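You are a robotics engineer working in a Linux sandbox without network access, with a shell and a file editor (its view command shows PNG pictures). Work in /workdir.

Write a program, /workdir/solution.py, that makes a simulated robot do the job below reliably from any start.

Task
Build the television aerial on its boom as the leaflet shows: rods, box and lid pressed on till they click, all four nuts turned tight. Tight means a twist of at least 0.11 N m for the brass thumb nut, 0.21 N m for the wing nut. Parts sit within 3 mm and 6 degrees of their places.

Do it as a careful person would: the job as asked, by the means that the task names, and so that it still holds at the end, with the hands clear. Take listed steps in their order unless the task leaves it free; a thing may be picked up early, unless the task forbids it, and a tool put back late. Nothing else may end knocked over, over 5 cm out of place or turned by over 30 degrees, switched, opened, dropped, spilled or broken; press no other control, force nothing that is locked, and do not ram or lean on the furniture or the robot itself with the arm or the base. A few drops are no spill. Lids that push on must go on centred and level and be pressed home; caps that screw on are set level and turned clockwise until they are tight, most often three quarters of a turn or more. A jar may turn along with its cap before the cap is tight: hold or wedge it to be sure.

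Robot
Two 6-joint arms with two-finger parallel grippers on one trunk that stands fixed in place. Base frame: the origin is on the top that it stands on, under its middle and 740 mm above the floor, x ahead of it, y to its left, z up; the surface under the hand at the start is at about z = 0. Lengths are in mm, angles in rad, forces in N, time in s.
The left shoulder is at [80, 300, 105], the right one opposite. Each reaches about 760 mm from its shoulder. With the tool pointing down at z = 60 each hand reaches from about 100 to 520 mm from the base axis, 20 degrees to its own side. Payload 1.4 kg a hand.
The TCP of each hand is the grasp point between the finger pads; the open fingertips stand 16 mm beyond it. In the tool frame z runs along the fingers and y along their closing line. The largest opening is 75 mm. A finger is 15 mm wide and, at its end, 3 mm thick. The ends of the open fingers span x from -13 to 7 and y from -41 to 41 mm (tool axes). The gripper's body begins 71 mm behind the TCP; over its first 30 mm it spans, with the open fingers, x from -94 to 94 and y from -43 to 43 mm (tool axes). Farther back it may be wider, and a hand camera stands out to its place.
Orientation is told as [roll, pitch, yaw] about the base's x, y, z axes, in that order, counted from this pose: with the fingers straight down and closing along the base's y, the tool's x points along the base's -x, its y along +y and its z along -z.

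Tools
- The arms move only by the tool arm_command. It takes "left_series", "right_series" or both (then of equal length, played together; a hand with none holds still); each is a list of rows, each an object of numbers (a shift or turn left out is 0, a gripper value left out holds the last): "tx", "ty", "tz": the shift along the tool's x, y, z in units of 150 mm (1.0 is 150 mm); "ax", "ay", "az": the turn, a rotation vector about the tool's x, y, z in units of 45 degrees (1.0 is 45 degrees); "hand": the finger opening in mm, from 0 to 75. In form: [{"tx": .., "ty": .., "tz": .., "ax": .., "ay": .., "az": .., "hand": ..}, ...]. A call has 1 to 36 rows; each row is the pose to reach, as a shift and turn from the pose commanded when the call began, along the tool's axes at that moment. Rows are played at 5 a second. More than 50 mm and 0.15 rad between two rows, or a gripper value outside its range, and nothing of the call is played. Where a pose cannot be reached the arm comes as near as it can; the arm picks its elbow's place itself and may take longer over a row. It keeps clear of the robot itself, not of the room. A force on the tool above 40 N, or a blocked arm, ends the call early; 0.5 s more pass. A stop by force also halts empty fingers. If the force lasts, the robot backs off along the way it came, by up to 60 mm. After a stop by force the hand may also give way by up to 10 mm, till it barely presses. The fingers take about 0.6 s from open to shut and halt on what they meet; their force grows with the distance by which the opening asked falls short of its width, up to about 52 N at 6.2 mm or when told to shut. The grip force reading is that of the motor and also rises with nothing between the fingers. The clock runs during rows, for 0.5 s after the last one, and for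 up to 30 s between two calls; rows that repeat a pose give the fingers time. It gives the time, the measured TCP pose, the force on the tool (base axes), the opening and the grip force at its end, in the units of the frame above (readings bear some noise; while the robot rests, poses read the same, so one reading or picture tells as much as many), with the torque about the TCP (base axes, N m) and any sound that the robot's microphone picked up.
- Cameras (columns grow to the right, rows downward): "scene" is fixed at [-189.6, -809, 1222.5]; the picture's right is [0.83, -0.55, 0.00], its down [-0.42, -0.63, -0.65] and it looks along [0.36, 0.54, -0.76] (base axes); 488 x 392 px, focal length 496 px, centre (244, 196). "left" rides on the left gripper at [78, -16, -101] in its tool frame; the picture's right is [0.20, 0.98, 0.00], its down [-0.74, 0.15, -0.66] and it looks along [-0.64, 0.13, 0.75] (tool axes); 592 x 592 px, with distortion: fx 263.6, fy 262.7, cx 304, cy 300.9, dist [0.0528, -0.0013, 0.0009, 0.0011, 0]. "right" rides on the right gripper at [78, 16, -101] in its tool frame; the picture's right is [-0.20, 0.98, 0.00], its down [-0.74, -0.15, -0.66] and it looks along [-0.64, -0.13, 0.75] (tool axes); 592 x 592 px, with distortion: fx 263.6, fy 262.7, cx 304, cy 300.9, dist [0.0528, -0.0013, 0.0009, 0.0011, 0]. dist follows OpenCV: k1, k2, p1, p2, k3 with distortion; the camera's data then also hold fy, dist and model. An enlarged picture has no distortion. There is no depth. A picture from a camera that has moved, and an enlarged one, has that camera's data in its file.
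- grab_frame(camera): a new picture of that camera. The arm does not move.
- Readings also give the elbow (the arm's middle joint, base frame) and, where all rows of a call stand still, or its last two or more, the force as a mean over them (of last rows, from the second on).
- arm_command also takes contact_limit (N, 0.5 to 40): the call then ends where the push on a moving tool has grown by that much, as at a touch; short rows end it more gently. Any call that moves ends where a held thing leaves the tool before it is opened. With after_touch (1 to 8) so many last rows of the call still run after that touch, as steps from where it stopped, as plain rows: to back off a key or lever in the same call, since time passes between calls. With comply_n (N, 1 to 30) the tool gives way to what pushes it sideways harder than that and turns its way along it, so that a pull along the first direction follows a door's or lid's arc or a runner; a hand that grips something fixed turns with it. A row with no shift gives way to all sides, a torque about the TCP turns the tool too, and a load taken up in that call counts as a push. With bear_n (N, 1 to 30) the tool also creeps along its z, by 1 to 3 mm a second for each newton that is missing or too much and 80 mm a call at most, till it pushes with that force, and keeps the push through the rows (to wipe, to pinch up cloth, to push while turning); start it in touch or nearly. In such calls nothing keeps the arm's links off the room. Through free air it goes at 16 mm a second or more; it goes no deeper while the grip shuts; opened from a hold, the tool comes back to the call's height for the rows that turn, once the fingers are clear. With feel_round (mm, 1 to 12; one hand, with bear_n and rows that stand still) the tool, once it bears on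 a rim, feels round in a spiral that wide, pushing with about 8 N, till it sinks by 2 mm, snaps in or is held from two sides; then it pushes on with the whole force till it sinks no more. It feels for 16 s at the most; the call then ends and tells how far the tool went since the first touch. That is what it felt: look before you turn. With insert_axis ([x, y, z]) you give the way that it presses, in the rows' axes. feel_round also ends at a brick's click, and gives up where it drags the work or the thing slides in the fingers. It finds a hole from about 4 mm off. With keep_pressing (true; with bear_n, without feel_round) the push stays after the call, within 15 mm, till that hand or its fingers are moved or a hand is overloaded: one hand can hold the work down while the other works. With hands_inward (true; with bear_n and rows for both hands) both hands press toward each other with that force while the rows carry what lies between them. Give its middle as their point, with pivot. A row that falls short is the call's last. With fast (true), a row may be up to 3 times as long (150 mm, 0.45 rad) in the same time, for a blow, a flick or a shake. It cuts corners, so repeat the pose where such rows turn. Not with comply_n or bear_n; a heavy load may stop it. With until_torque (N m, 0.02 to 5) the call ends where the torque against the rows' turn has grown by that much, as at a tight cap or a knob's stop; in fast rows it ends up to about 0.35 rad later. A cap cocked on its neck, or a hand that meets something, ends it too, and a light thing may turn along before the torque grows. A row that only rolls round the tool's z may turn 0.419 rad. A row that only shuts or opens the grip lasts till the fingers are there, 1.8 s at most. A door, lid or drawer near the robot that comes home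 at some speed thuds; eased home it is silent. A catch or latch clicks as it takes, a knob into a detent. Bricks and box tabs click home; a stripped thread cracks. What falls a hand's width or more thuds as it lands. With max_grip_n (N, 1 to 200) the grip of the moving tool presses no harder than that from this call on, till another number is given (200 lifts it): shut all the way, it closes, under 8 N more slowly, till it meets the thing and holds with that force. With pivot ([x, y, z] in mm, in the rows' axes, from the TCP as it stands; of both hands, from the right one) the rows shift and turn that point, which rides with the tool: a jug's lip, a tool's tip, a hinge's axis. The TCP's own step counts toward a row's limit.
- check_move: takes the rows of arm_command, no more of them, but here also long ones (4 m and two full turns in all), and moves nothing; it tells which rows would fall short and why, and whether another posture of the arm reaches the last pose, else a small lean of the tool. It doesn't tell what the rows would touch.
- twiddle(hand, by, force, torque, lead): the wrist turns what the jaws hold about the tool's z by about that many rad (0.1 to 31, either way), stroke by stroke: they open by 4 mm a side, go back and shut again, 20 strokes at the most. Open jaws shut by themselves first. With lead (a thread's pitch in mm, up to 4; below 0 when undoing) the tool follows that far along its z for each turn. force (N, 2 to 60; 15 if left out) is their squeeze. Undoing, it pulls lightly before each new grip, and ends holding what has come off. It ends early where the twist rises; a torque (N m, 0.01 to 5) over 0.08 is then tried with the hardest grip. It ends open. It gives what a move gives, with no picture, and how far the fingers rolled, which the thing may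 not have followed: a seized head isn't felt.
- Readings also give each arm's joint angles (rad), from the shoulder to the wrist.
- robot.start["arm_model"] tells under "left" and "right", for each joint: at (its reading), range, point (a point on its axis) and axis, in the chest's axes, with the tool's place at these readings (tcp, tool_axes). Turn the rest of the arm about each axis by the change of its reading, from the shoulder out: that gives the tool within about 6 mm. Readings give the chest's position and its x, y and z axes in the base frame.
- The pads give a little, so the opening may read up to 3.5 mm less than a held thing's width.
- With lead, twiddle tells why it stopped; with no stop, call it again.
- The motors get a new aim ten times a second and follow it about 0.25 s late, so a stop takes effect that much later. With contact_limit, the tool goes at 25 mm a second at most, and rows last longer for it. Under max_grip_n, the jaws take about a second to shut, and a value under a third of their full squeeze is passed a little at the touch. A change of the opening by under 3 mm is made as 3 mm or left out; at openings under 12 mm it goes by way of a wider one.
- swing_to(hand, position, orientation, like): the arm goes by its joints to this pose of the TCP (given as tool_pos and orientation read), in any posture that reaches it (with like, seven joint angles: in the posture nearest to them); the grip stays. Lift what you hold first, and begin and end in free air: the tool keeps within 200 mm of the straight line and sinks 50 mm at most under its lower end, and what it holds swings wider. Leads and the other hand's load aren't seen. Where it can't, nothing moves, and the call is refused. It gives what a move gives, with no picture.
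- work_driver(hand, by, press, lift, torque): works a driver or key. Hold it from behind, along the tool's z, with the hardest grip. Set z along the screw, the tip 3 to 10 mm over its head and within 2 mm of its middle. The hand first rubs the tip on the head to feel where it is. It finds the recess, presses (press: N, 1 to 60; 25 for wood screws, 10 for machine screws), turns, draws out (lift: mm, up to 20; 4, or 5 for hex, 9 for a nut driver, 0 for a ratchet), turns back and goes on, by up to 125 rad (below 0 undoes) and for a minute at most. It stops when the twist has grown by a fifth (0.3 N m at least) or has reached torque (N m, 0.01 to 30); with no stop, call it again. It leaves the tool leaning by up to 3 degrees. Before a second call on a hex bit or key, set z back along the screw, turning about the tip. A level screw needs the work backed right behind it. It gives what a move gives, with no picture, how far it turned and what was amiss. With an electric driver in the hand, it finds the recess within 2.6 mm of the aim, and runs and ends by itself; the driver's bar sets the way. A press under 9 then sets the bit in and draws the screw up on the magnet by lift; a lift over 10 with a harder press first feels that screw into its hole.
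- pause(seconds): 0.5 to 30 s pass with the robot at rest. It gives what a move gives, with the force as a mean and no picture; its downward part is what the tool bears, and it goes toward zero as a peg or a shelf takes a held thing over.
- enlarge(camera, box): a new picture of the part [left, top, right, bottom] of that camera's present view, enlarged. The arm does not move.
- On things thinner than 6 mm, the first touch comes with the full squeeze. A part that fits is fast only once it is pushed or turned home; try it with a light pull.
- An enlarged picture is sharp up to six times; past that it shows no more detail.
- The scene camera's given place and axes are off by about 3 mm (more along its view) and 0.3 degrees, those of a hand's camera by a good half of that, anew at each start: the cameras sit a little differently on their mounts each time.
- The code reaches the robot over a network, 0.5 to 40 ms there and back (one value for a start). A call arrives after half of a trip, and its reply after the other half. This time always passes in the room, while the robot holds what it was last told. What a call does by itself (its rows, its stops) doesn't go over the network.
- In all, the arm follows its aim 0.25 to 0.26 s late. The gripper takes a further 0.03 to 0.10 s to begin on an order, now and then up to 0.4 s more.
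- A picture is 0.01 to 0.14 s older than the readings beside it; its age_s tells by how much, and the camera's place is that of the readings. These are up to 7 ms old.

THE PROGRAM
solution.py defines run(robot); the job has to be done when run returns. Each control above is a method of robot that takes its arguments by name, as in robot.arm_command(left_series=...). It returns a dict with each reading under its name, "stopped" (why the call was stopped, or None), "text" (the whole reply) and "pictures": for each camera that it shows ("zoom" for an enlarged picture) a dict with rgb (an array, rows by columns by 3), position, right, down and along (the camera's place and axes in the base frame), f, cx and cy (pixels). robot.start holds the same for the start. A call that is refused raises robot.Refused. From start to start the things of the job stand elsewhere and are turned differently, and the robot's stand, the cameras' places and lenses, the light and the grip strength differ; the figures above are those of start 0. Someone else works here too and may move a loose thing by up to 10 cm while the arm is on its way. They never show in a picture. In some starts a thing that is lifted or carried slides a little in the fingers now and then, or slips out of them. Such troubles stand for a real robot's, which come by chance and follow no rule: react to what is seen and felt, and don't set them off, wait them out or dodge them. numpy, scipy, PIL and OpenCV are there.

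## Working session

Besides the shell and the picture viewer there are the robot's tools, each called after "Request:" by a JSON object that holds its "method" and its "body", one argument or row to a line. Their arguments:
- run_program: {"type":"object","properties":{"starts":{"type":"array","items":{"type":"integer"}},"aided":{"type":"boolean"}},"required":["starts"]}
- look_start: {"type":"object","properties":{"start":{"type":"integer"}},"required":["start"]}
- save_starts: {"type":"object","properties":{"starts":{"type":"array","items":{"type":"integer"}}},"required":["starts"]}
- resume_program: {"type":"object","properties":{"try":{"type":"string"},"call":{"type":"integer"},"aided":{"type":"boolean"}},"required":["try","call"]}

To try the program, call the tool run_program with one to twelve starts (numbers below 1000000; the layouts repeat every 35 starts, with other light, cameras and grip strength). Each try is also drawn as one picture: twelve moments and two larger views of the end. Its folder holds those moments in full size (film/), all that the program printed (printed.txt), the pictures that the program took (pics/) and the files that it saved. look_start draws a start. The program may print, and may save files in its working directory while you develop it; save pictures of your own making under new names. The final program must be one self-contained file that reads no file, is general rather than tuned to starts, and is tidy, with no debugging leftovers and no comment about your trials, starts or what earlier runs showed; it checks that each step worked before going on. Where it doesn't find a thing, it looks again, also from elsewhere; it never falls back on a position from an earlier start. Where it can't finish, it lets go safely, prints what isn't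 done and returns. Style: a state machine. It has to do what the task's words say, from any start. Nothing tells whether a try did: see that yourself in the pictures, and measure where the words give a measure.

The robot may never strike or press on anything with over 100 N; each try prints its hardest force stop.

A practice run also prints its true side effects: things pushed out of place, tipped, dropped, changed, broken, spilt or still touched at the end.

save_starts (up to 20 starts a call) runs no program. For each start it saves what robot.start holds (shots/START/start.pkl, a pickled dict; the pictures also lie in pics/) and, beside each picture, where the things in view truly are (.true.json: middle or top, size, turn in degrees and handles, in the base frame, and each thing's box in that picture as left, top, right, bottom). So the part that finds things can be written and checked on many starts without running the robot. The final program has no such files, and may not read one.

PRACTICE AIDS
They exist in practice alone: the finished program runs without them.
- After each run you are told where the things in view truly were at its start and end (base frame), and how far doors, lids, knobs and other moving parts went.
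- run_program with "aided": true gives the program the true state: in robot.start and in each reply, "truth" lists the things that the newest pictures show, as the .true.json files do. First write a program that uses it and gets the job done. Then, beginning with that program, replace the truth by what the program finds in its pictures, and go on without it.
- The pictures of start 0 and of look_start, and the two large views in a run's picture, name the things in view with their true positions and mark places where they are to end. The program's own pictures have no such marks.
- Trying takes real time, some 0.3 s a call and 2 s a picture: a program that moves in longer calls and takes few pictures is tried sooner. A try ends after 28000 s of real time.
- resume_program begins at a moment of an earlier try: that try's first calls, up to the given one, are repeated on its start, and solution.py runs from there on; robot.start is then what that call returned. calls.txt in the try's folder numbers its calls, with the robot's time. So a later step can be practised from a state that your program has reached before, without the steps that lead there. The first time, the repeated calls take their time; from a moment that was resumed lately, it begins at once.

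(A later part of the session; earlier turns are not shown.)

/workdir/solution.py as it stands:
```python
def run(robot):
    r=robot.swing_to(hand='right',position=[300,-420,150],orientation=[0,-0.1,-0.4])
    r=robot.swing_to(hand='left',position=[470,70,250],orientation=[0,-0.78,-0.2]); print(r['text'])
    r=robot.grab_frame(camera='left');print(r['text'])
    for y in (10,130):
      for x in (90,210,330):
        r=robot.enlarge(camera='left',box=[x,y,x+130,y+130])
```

View /workdir/v/leaf.png

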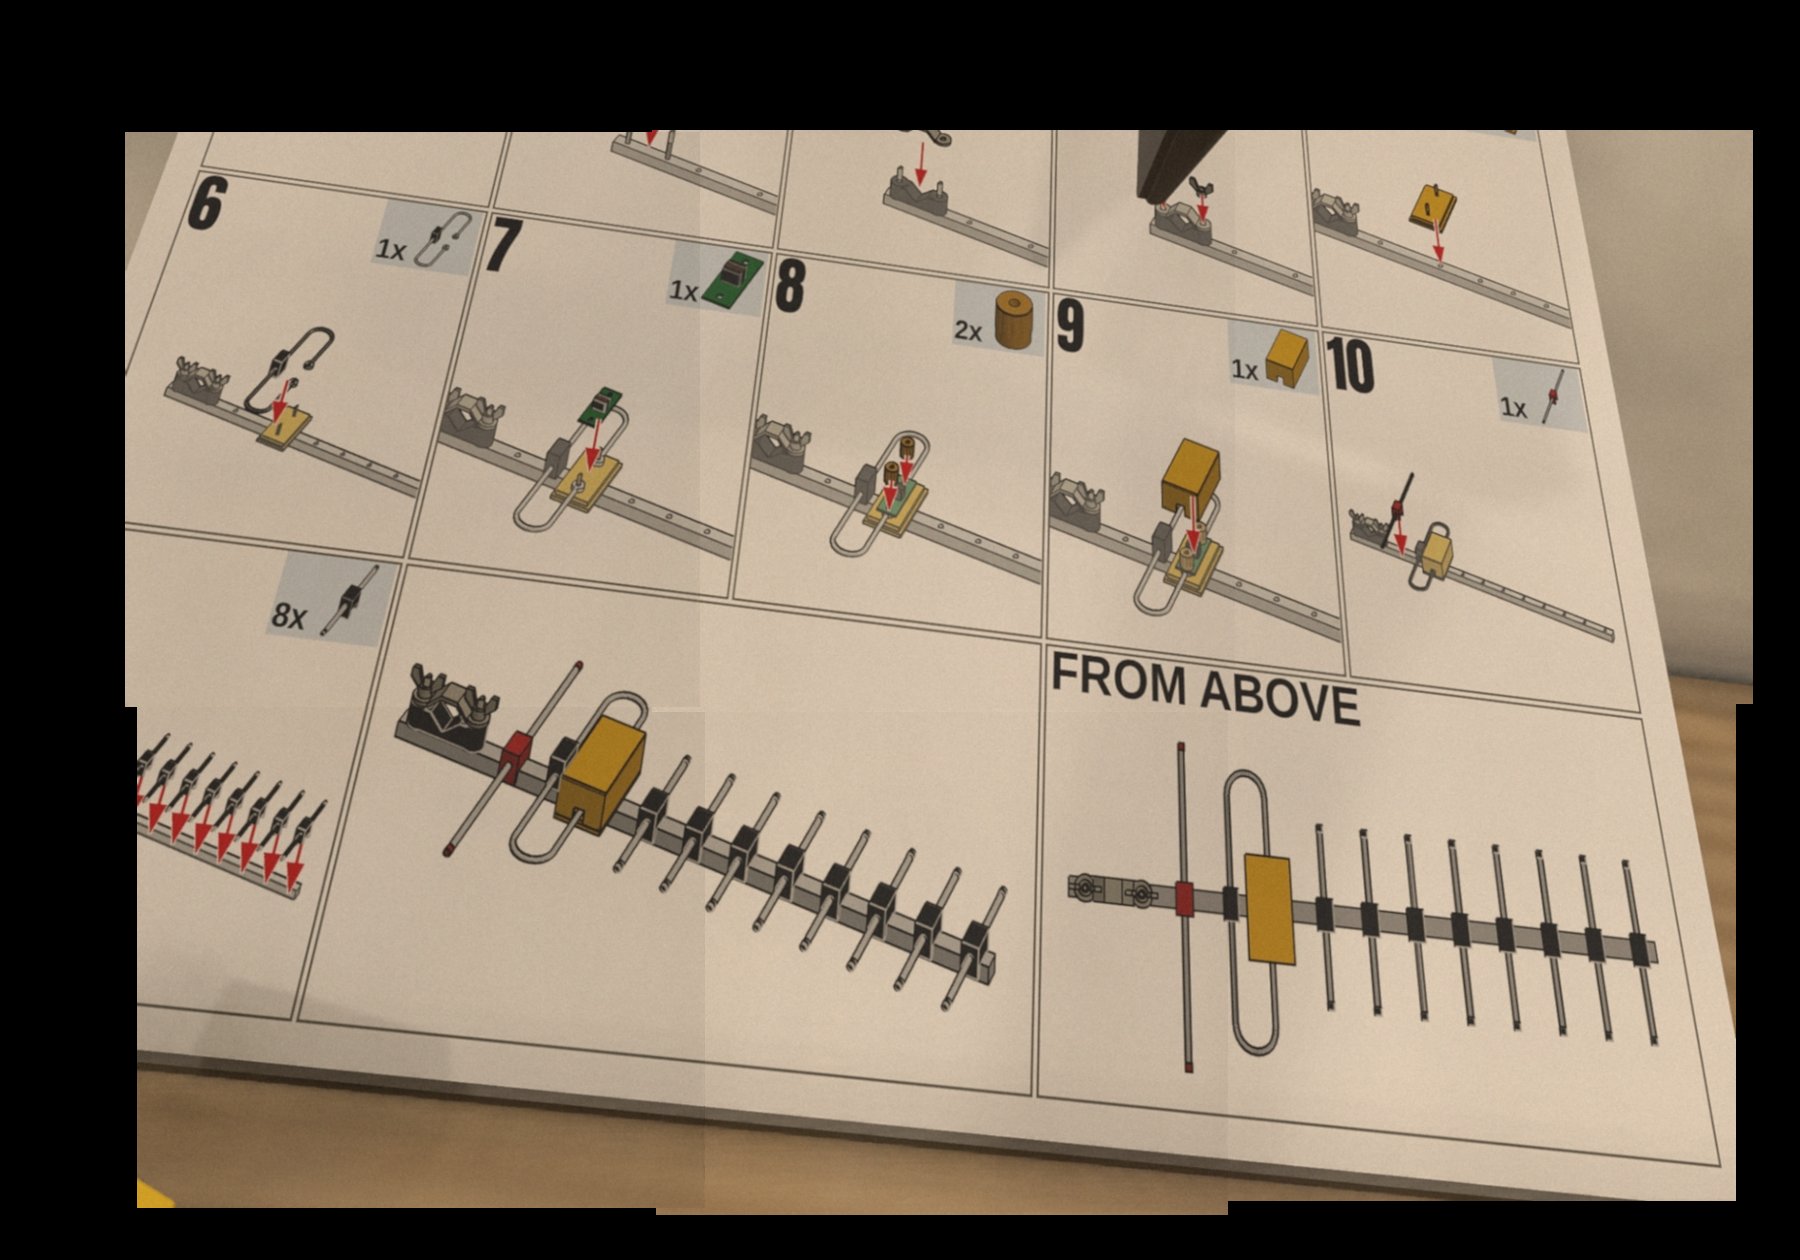

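```bash
cd /workdir; cat > dev/stats.py <<'EOF'
import json,sys,glob,pickle,collections
import numpy as np
D=collections.defaultdict(list)
for s in range(20):
    d=json.load(open(f'shots/{s}/pics/000_scene.true.json'))
    st=pickle.load(open(f'shots/{s}/start.pkl','rb'))
    print(s, st['pictures']['scene']['position'], st['left_tool_pos'], st['right_tool_pos'],[ (t['centre'],t['yaw']) for t in d['things'] if 'boom' in t['name']])
    for t in d['things']:
        c=t['centre']
        rl=np.hypot(c[0]-60,c[1]-300);rr=np.hypot(c[0]-60,c[1]+300)
        D[t['name']].append((s,t['tilt'],c[2],int(rl),int(rr)))
for k,v in D.items():
    print(k,len(v),collections.Counter((x[1],x[2]) for x in v))
    if len(v)>5 and 'plug' not in k:
        print('   rl',sorted(x[3] for x in v)[::1+len(v)//25]); print('   rr',sorted(x[4] for x in v)[::1+len(v)//25]);print('   min',sorted(min(x[3:]) for x in v)[::-1][:12])
EOF
python3 dev/stats.py
python3 -c "
import cv2,numpy as np
ims=[cv2.imread(f'shots/{s}/pics/000_scene.png') for s in range(1,13)]
cv2.imwrite('v/a.png',np.vstack([np.hstack(ims[i*4:i*4+4]) for i in range(3)]))"
```

```text
0 [-189.6 -809.  1222.5] [393.0, 294.6, 124.8] [394.7, -294.9, 126.9] []
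1 [-343.5 1134.7 1372.2] [398.1, 294.7, 115.5] [398.4, -294.9, 120.8] [([330.0, -80.0, 46.0], -90.0)]
2 [ -398.7 -1049.3  1362.3] [220.9, 618.2, 112.0] [398.7, -295.7, 120.8] []
3 [-180. -455. 1287.] [188.7, 629.7, 118.2] [398.0, -295.0, 121.5] []
4 [-161.5  653.4 1329.9] [396.8, 294.4, 109.5] [399.6, -294.8, 126.0] []
5 [ -413.3 -1298.2  1404. ] [398.5, 294.9, 115.7] [181.0, -532.4, 119.6] []
6 [  67.1  510.7 1019.5] [397.7, 294.3, 115.7] [398.3, -295.6, 120.9] []
7 [ 83.9 618.  960.6] [397.0, 294.7, 121.8] [394.1, -295.0, 127.5] []
8 [-182.1 -854.4 1302. ] [396.6, 295.4, 114.9] [191.7, -628.8, 116.7] []
9 [-122.9 -285.6  991.7] [188.5, 630.4, 112.1] [398.6, -294.7, 120.6] []
10 [-307.7  889.9 1075.1] [396.7, 295.3, 115.8] [399.9, -294.2, 122.6] []
11 [ -93.3  653.7 1346.1] [399.6, 295.4, 104.0] [394.7, -295.0, 127.8] []
12 [ -75.9  373.7 1489. ] [397.3, 294.8, 111.4] [399.5, -294.8, 119.7] []
13 [-114.1  654.3 1332.9] [398.8, 294.3, 115.8] [397.8, -294.7, 121.9] []
14 [-1065.   1549.9  1560.6] [391.8, 295.0, 119.2] [398.2, -295.6, 120.5] []
15 [  58.8  281.1 1207.1] [396.0, 294.4, 122.2] [399.3, -294.5, 120.7] []
16 [ -229.1 -1364.4  1481.7] [399.2, 294.6, 117.9] [188.6, -628.7, 117.5] []
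17 [-200.4  608.8 1326.1] [398.6, 294.3, 115.8] [398.6, -294.9, 120.7] []
18 [-950.6 1417.  1374.4] [398.3, 294.5, 111.6] [399.0, -295.3, 119.5] []
19 [-76.2 620.3 864. ] [399.6, 294.8, 113.3] [397.8, -295.7, 120.6] []
folded dipole 20 Counter({(14, 11.0): 10, (0, 20.0): 6, (8, 15.0): 1, (24, 15.0): 1, (3, 15.0): 1, (7, 14.0): 1})
   rl [164, 194, 207, 209, 231, 232, 241, 280, 281, 295, 296, 296, 302, 323, 323, 463, 474, 501, 528, 608]
   rr [377, 419, 422, 521, 553, 553, 555, 583, 599, 640, 640, 659, 684, 688, 721, 730, 884, 905, 953, 1119]
   min [608, 528, 501, 474, 463, 323, 323, 302, 296, 296, 295, 281]
matching board 19 Counter({(0, 7.0): 19})
   rl [295, 319, 324, 360, 377, 410, 419, 420, 433, 471, 481, 485, 486, 527, 539, 541, 584, 600, 609]
   rr [243, 292, 331, 366, 379, 383, 461, 470, 545, 546, 546, 549, 568, 585, 622, 767, 782, 881, 911]
   min [600, 584, 541, 527, 486, 481, 471, 470, 461, 433, 419, 410]
mast clamp block 19 Counter({(0, 11.0): 19})
   rl [217, 292, 310, 417, 424, 437, 466, 487, 488, 500, 508, 569, 582, 583, 638, 650, 663, 683, 684]
   rr [442, 468, 517, 526, 530, 659, 682, 758, 759, 781, 802, 819, 832, 843, 960, 962, 1076, 1099, 1099]
   min [684, 683, 663, 650, 638, 583, 582, 569, 508, 487, 468, 466]
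mast clamp strap 20 Counter({(0, 8.0): 20})
   rl [266, 387, 416, 424, 438, 444, 451, 455, 458, 464, 469, 474, 478, 478, 503, 513, 610, 613, 636, 652]
   rr [543, 545, 565, 602, 628, 685, 729, 754, 774, 786, 810, 812, 842, 848, 860, 902, 928, 930, 944, 1087]
   min [652, 636, 613, 610, 513, 503, 478, 478, 474, 469, 464, 458]
short aerial rod 154 Counter({(90, 8.0): 144, (0, 14.0): 10})
   rl [194, 340, 399, 466, 516, 549, 577, 610, 655, 677, 696, 719, 749, 767, 785, 796, 818, 848, 880, 906, 932, 969]
   rr [104, 139, 163, 186, 201, 223, 273, 303, 328, 335, 362, 373, 395, 403, 418, 431, 446, 467, 523, 553, 580, 598]
   min [663, 649, 613, 606, 598, 592, 592, 583, 581, 580, 580, 563]
long reflector rod 20 Counter({(90, 8.0): 18, (0, 14.0): 2})
   rl [138, 227, 246, 253, 253, 263, 278, 305, 310, 315, 318, 360, 384, 391, 398, 430, 438, 469, 501, 552]
   rr [307, 513, 571, 663, 684, 725, 735, 749, 755, 761, 762, 779, 780, 783, 819, 821, 888, 916, 975, 1068]
   min [552, 501, 469, 438, 430, 398, 384, 360, 318, 315, 310, 307]
junction box base 20 Counter({(0, 19.0): 20})
   rl [230, 379, 380, 393, 397, 412, 435, 438, 457, 461, 470, 472, 479, 480, 493, 527, 536, 581, 587, 600]
   rr [555, 587, 595, 599, 626, 683, 698, 699, 710, 711, 720, 743, 746, 762, 779, 783, 922, 930, 934, 958]
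   min [600, 587, 581, 536, 527, 493, 480, 479, 472, 470, 461, 457]
brass thumb nut 21 Counter({(0, 9.0): 21})
   rl [140, 166, 277, 322, 388, 394, 418, 430, 480, 504, 512, 520, 529, 540, 567, 597, 654, 664, 668, 740, 818]
   rr [130, 267, 293, 385, 394, 404, 408, 444, 446, 475, 479, 481, 482, 495, 526, 548, 602, 605, 609, 679, 746]
   min [526, 520, 504, 482, 481, 480, 479, 446, 444, 430, 418, 408]
junction box lid 14 Counter({(0, 18.0): 14})
   rl [158, 391, 403, 407, 455, 476, 483, 506, 514, 565, 581, 607, 650, 778]
   rr [252, 388, 426, 451, 455, 498, 508, 538, 600, 633, 688, 802, 830, 898]
   min [514, 508, 498, 483, 476, 455, 455, 451, 426, 407, 403, 388]
wing nut 8 Counter({(108, 5.0): 8})
   rl [436, 454, 504, 536, 563, 732, 772, 838]
   rr [203, 217, 256, 461, 480, 501, 536, 606]
   min [536, 501, 480, 454, 436, 256, 217, 203]
aerial boom 1 Counter({(0, 46.0): 1})
blue plug-in module 2 Counter({(0, 32.0): 2})
yellow plug-in module 1 Counter({(0, 32.0): 1})
white plug-in module 1 Counter({(0, 32.0): 1})
```

View /workdir/v/a.png

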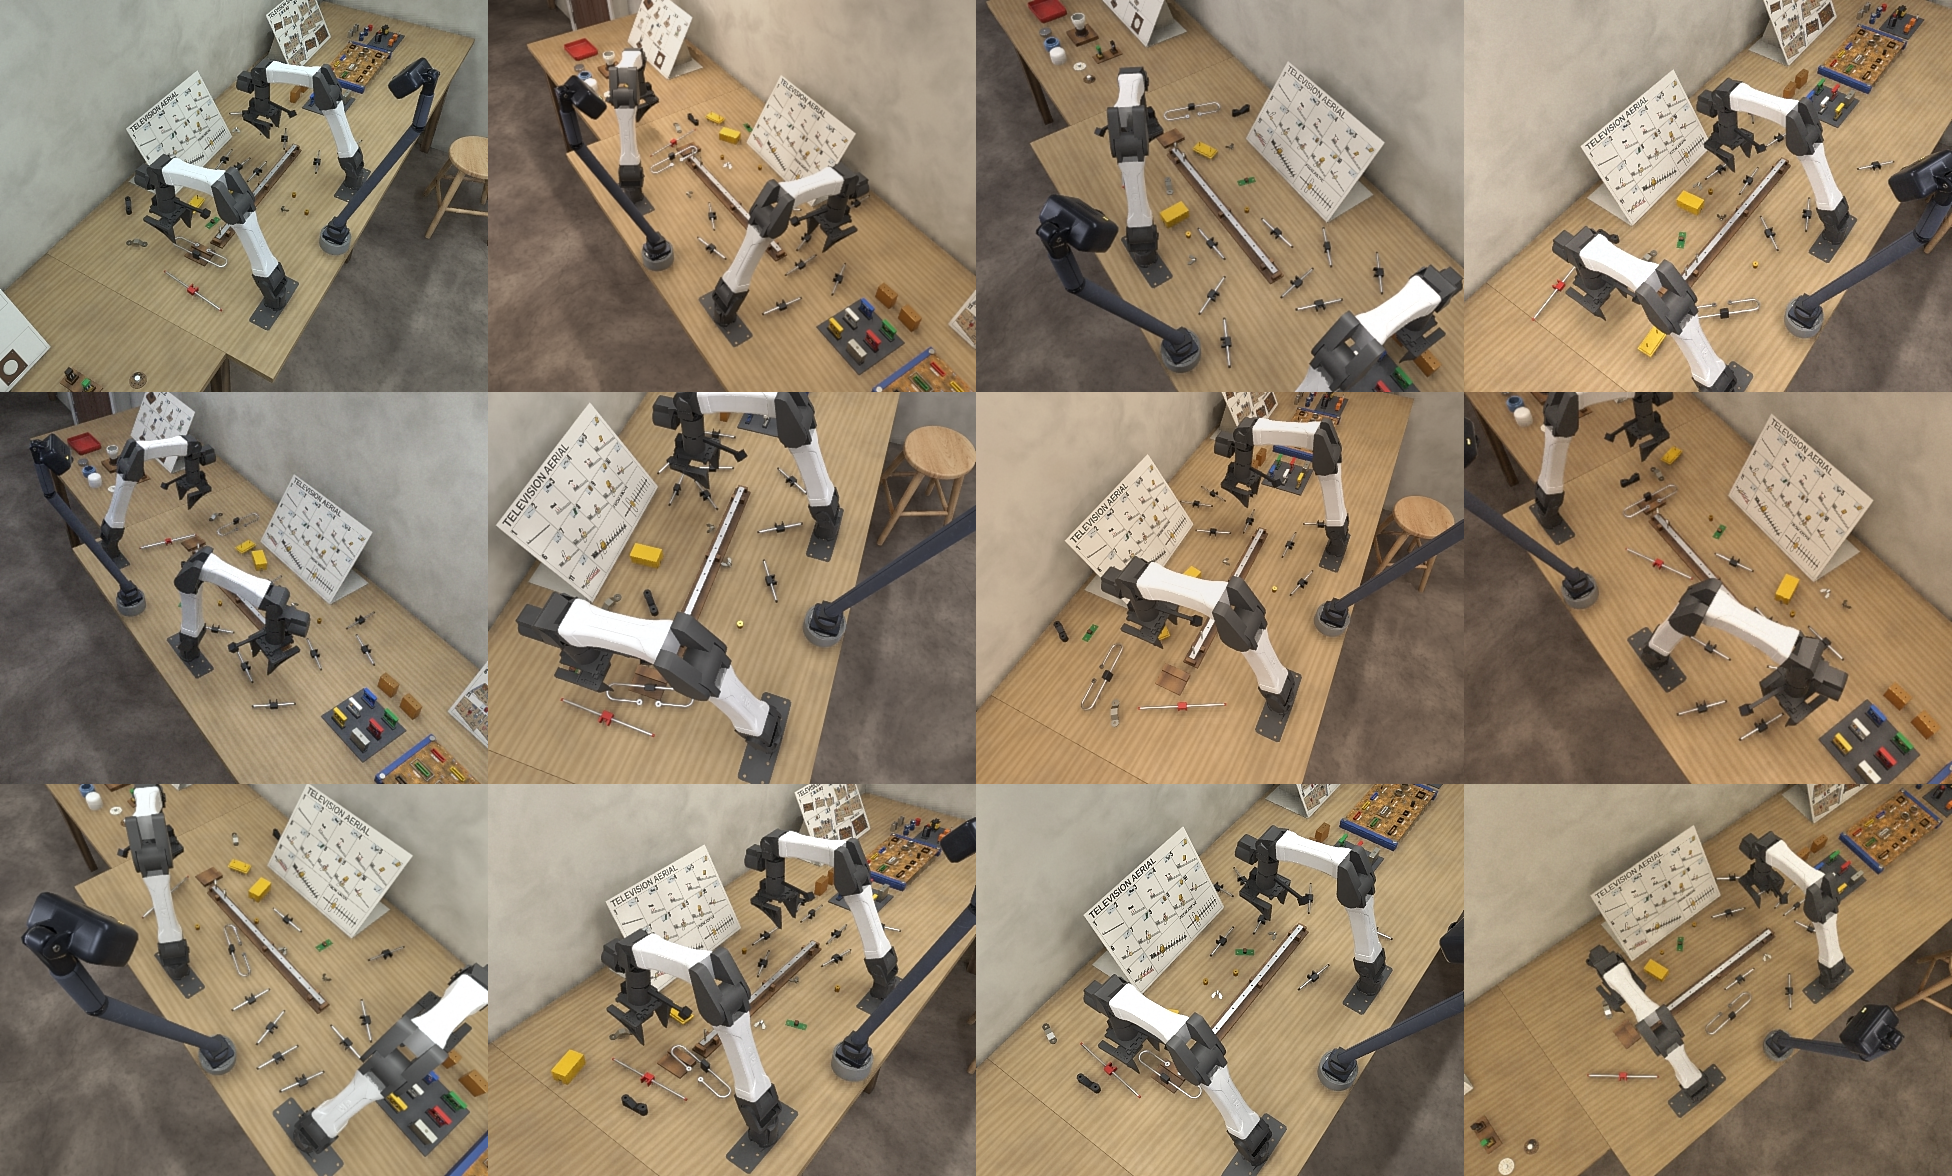

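```bash
cd /workdir; cat > dev/base.py <<'EOF'
import numpy as np, pickle, time, cv2
from scipy.spatial.transform import Rotation as Rot
R0=np.diag([-1.,1.,-1.])
def ori2R(o): return Rot.from_euler('xyz',o).as_matrix()@R0
def R2ori(R): return Rot.from_matrix(R@R0.T).as_euler('xyz')
def rv(v): return Rot.from_rotvec(v).as_matrix()
def Rz(a): return rv([0,0,a])
class Kin:
    def __init__(s,start,side):
        m=start['arm_model'][side]; c=np.array(start['chest position'])
        s.idx=[0,1,3,4,5,6]
        s.at=np.array(m['at'])[s.idx]; s.rng=np.array(m['range'])[s.idx]
        s.pt=np.array(m['point'])[s.idx]+c; s.ax=np.array(m['axis'])[s.idx]; s.ax/=np.linalg.norm(s.ax,axis=1)[:,None]
        s.tcp=np.array(m['tcp'])+c; s.R=Rot.from_matrix(np.array(m['tool_axes']).T).as_matrix()
    def fk(s,q,jac=False):
        R=np.eye(3);t=np.zeros(3);A=[];P=[]
        for i in range(6):
            A.append(R@s.ax[i]);P.append(R@s.pt[i]+t)
            Ri=rv(s.ax[i]*(q[i]-s.at[i])); t=t+R@(s.pt[i]-Ri@s.pt[i]); R=R@Ri
        p=R@s.tcp+t; Rt=R@s.R
        if jac:
            J=np.array([np.r_[np.cross(A[i],p-P[i]),A[i]] for i in range(6)]).T
            return p,Rt,J,np.array(P)
        return p,Rt
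    def ik(s,p,R,q0=None):
        q=np.array([np.arctan2(p[1]-s.pt[0,1],p[0]-s.pt[0,0])*s.ax[0,2],.4,1.4,1.2,1.57,0] if q0 is None else q0,float)
        for it in range(60):
            pp,RR,J,_=s.fk(q,True)
            e=np.r_[p-pp,200*Rot.from_matrix(R@RR.T).as_rotvec()]
            if np.linalg.norm(e)<.01:break
            J[3:]*=200
            dq=np.linalg.solve(J.T@J+25*np.eye(6),J.T@e); dq*=min(1,.4/np.abs(dq).max())
            q+=dq
        return q,np.linalg.norm(e),np.minimum(q-s.rng[:,0],s.rng[:,1]-q)
    def ok(s,p,R):
        q,e,m=s.ik(np.array(p,float),R); return e<1 and m.min()>.03
def proj(pic,P):
    c=np.array([pic['right'],pic['down'],pic['along']])@(np.asarray(P,float)-pic['position'])
    x,y=c[:2]/c[2]; k=1+pic.get('dist',[0])[0]*(x*x+y*y)
    return np.array([pic['f']*x*k+pic['cx'],pic['f']*y*k+pic['cy']]),c[2]
EOF
cat dev/base.py > solution.py; cat >> solution.py <<'EOF'
def run(robot):
    K={s:Kin(robot.start,s) for s in('left','right')}
    log=[]
    T=[('left',(227,440,11),50),('left',(687,407,8),50),('left',(476,504,11),120),('left',(457,291,19),55),('left',(494,162,18),55),('left',(412,167,5),25),('left',(478,52,7),45),('left',(160,204,8),40),('left',(330,270,50),60),('left',(330,320,20),70),('right',(484,-77,9),20),('right',(487,-127,5),25),('right',(331,-394,8),40),('right',(444,-271,8),40)]
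    for side,P,rad in T:
        if side=='right' and log[-1][0]=='left':
            robot.swing_to(hand='left',position=[300,400,150],orientation=[0,-.2,.4])
        k=K[side];P=np.array(P,float)
        az=np.arctan2(P[1]-k.pt[0,1],P[0]-60)
        for dy in (0,1.2,-1.2):
            for pitch in (0,-.2,-.4,-.6,-.8,-1):
                R=Rz(az)@ori2R([0,pitch,0])@Rz(dy)
                p=P-R@np.array([25,0,max(65,rad*.9)])
                p[2]=max(p[2],P[2]+62)
                if k.ok(p,R):break
            else: continue
            try: r=robot.swing_to(hand=side,position=p.tolist(),orientation=R2ori(R).tolist())
            except robot.Refused as e: print('ref',P,dy,e); continue
            t=time.time()
            g=robot.grab_frame(camera=side)
            u,d=proj(g['pictures'][side],P); h=(rad+12)*263/d
            z=robot.enlarge(camera=side,box=[int(max(0,u[0]-h)),int(max(0,u[1]-h)),int(min(592,u[0]+h)),int(min(592,u[1]+h))])
            log.append((side,P,r,g,z))
    pickle.dump(log,open('log.pkl','wb'))
    r=robot.arm_command(right_series=[{'tz':-.2}]); print(r.keys(),r['pictures'].keys())
EOF
```

```text
(no output)
```

Request:
{"method": "run_program", "body": {
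  "starts": [0],
  "aided": true
}}

```text
start 0: the program ran to its end; ended at 57 s after 128 calls; force stops 0; side effects: none; picture: runs/008_start0/film.png
truly, at the start (base frame, mm): folded dipole middle [476.0, 504.0, 11.0], turned -149.0 degrees; matching board middle [478.0, 52.0, 7.0], turned -87.0 degrees; mast clamp block middle [227.0, 440.0, 11.0], turned 176.0 degrees; mast clamp strap middle [687.0, 407.0, 8.0], turned 54.0 degrees; short aerial rod middle [195.0, -409.0, 8.0], turned 138.0 degrees; short aerial rod middle [196.0, -222.0, 8.0], turned -12.0 degrees; short aerial rod middle [444.0, -271.0, 8.0], turned 22.0 degrees; short aerial rod middle [582.0, -336.0, 8.0], turned 149.0 degrees; short aerial rod middle [331.0, -394.0, 8.0], turned 36.0 degrees; short aerial rod middle [587.0, -437.0, 8.0], turned -104.0 degrees; short aerial rod middle [184.0, 0.0, 8.0], turned -176.0 degrees; short aerial rod middle [416.0, -127.0, 8.0], turned -11.0 degrees; long reflector rod middle [160.0, 204.0, 8.0], turned -6.0 degrees; junction box base middle [457.0, 291.0, 19.0], turned -83.0 degrees; brass thumb nut middle [484.0, -77.0, 9.0], turned 167.0 degrees; junction box lid middle [494.0, 162.0, 18.0], turned 69.0 degrees
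truly, at the end (base frame, mm): folded dipole middle [476.0, 504.0, 11.0], turned -149.0 degrees; matching board middle [478.0, 52.0, 7.0], turned -87.0 degrees; mast clamp block middle [227.0, 440.0, 11.0], turned 176.0 degrees; mast clamp strap middle [687.0, 407.0, 8.0], turned 54.0 degrees; short aerial rod middle [195.0, -409.0, 8.0], turned 138.0 degrees; short aerial rod middle [196.0, -222.0, 8.0], turned -12.0 degrees; short aerial rod middle [444.0, -271.0, 8.0], turned 22.0 degrees; short aerial rod middle [582.0, -336.0, 8.0], turned 149.0 degrees; short aerial rod middle [331.0, -394.0, 8.0], turned 36.0 degrees; short aerial rod middle [587.0, -437.0, 8.0], turned -104.0 degrees; short aerial rod middle [184.0, 0.0, 8.0], turned -176.0 degrees; short aerial rod middle [416.0, -127.0, 8.0], turned -11.0 degrees; long reflector rod middle [160.0, 204.0, 8.0], turned -6.0 degrees; junction box base middle [457.0, 291.0, 19.0], turned -83.0 degrees; brass thumb nut middle [484.0, -77.0, 9.0], turned 167.0 degrees; junction box lid middle [494.0, 162.0, 18.0], turned 69.0 degrees
dict_keys(['stopped', 'text', 'clock', 'left_tool_pos', 'left_orientation', 'left_contact_force', 'left_torque', 'left_finger_gap', 'left_gripper_force', 'left_joint angles', 'left_elbow', 'right_tool_pos', 'right_orientation', 'right_contact_force', 'right_torque', 'right_finger_gap', 'right_gripper_force', 'right_joint angles', 'right_elbow', "right joints allow a turn about the tool's z of", 'chest position', 'chest axes', 'truth', 'pictures']) dict_keys([])
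```

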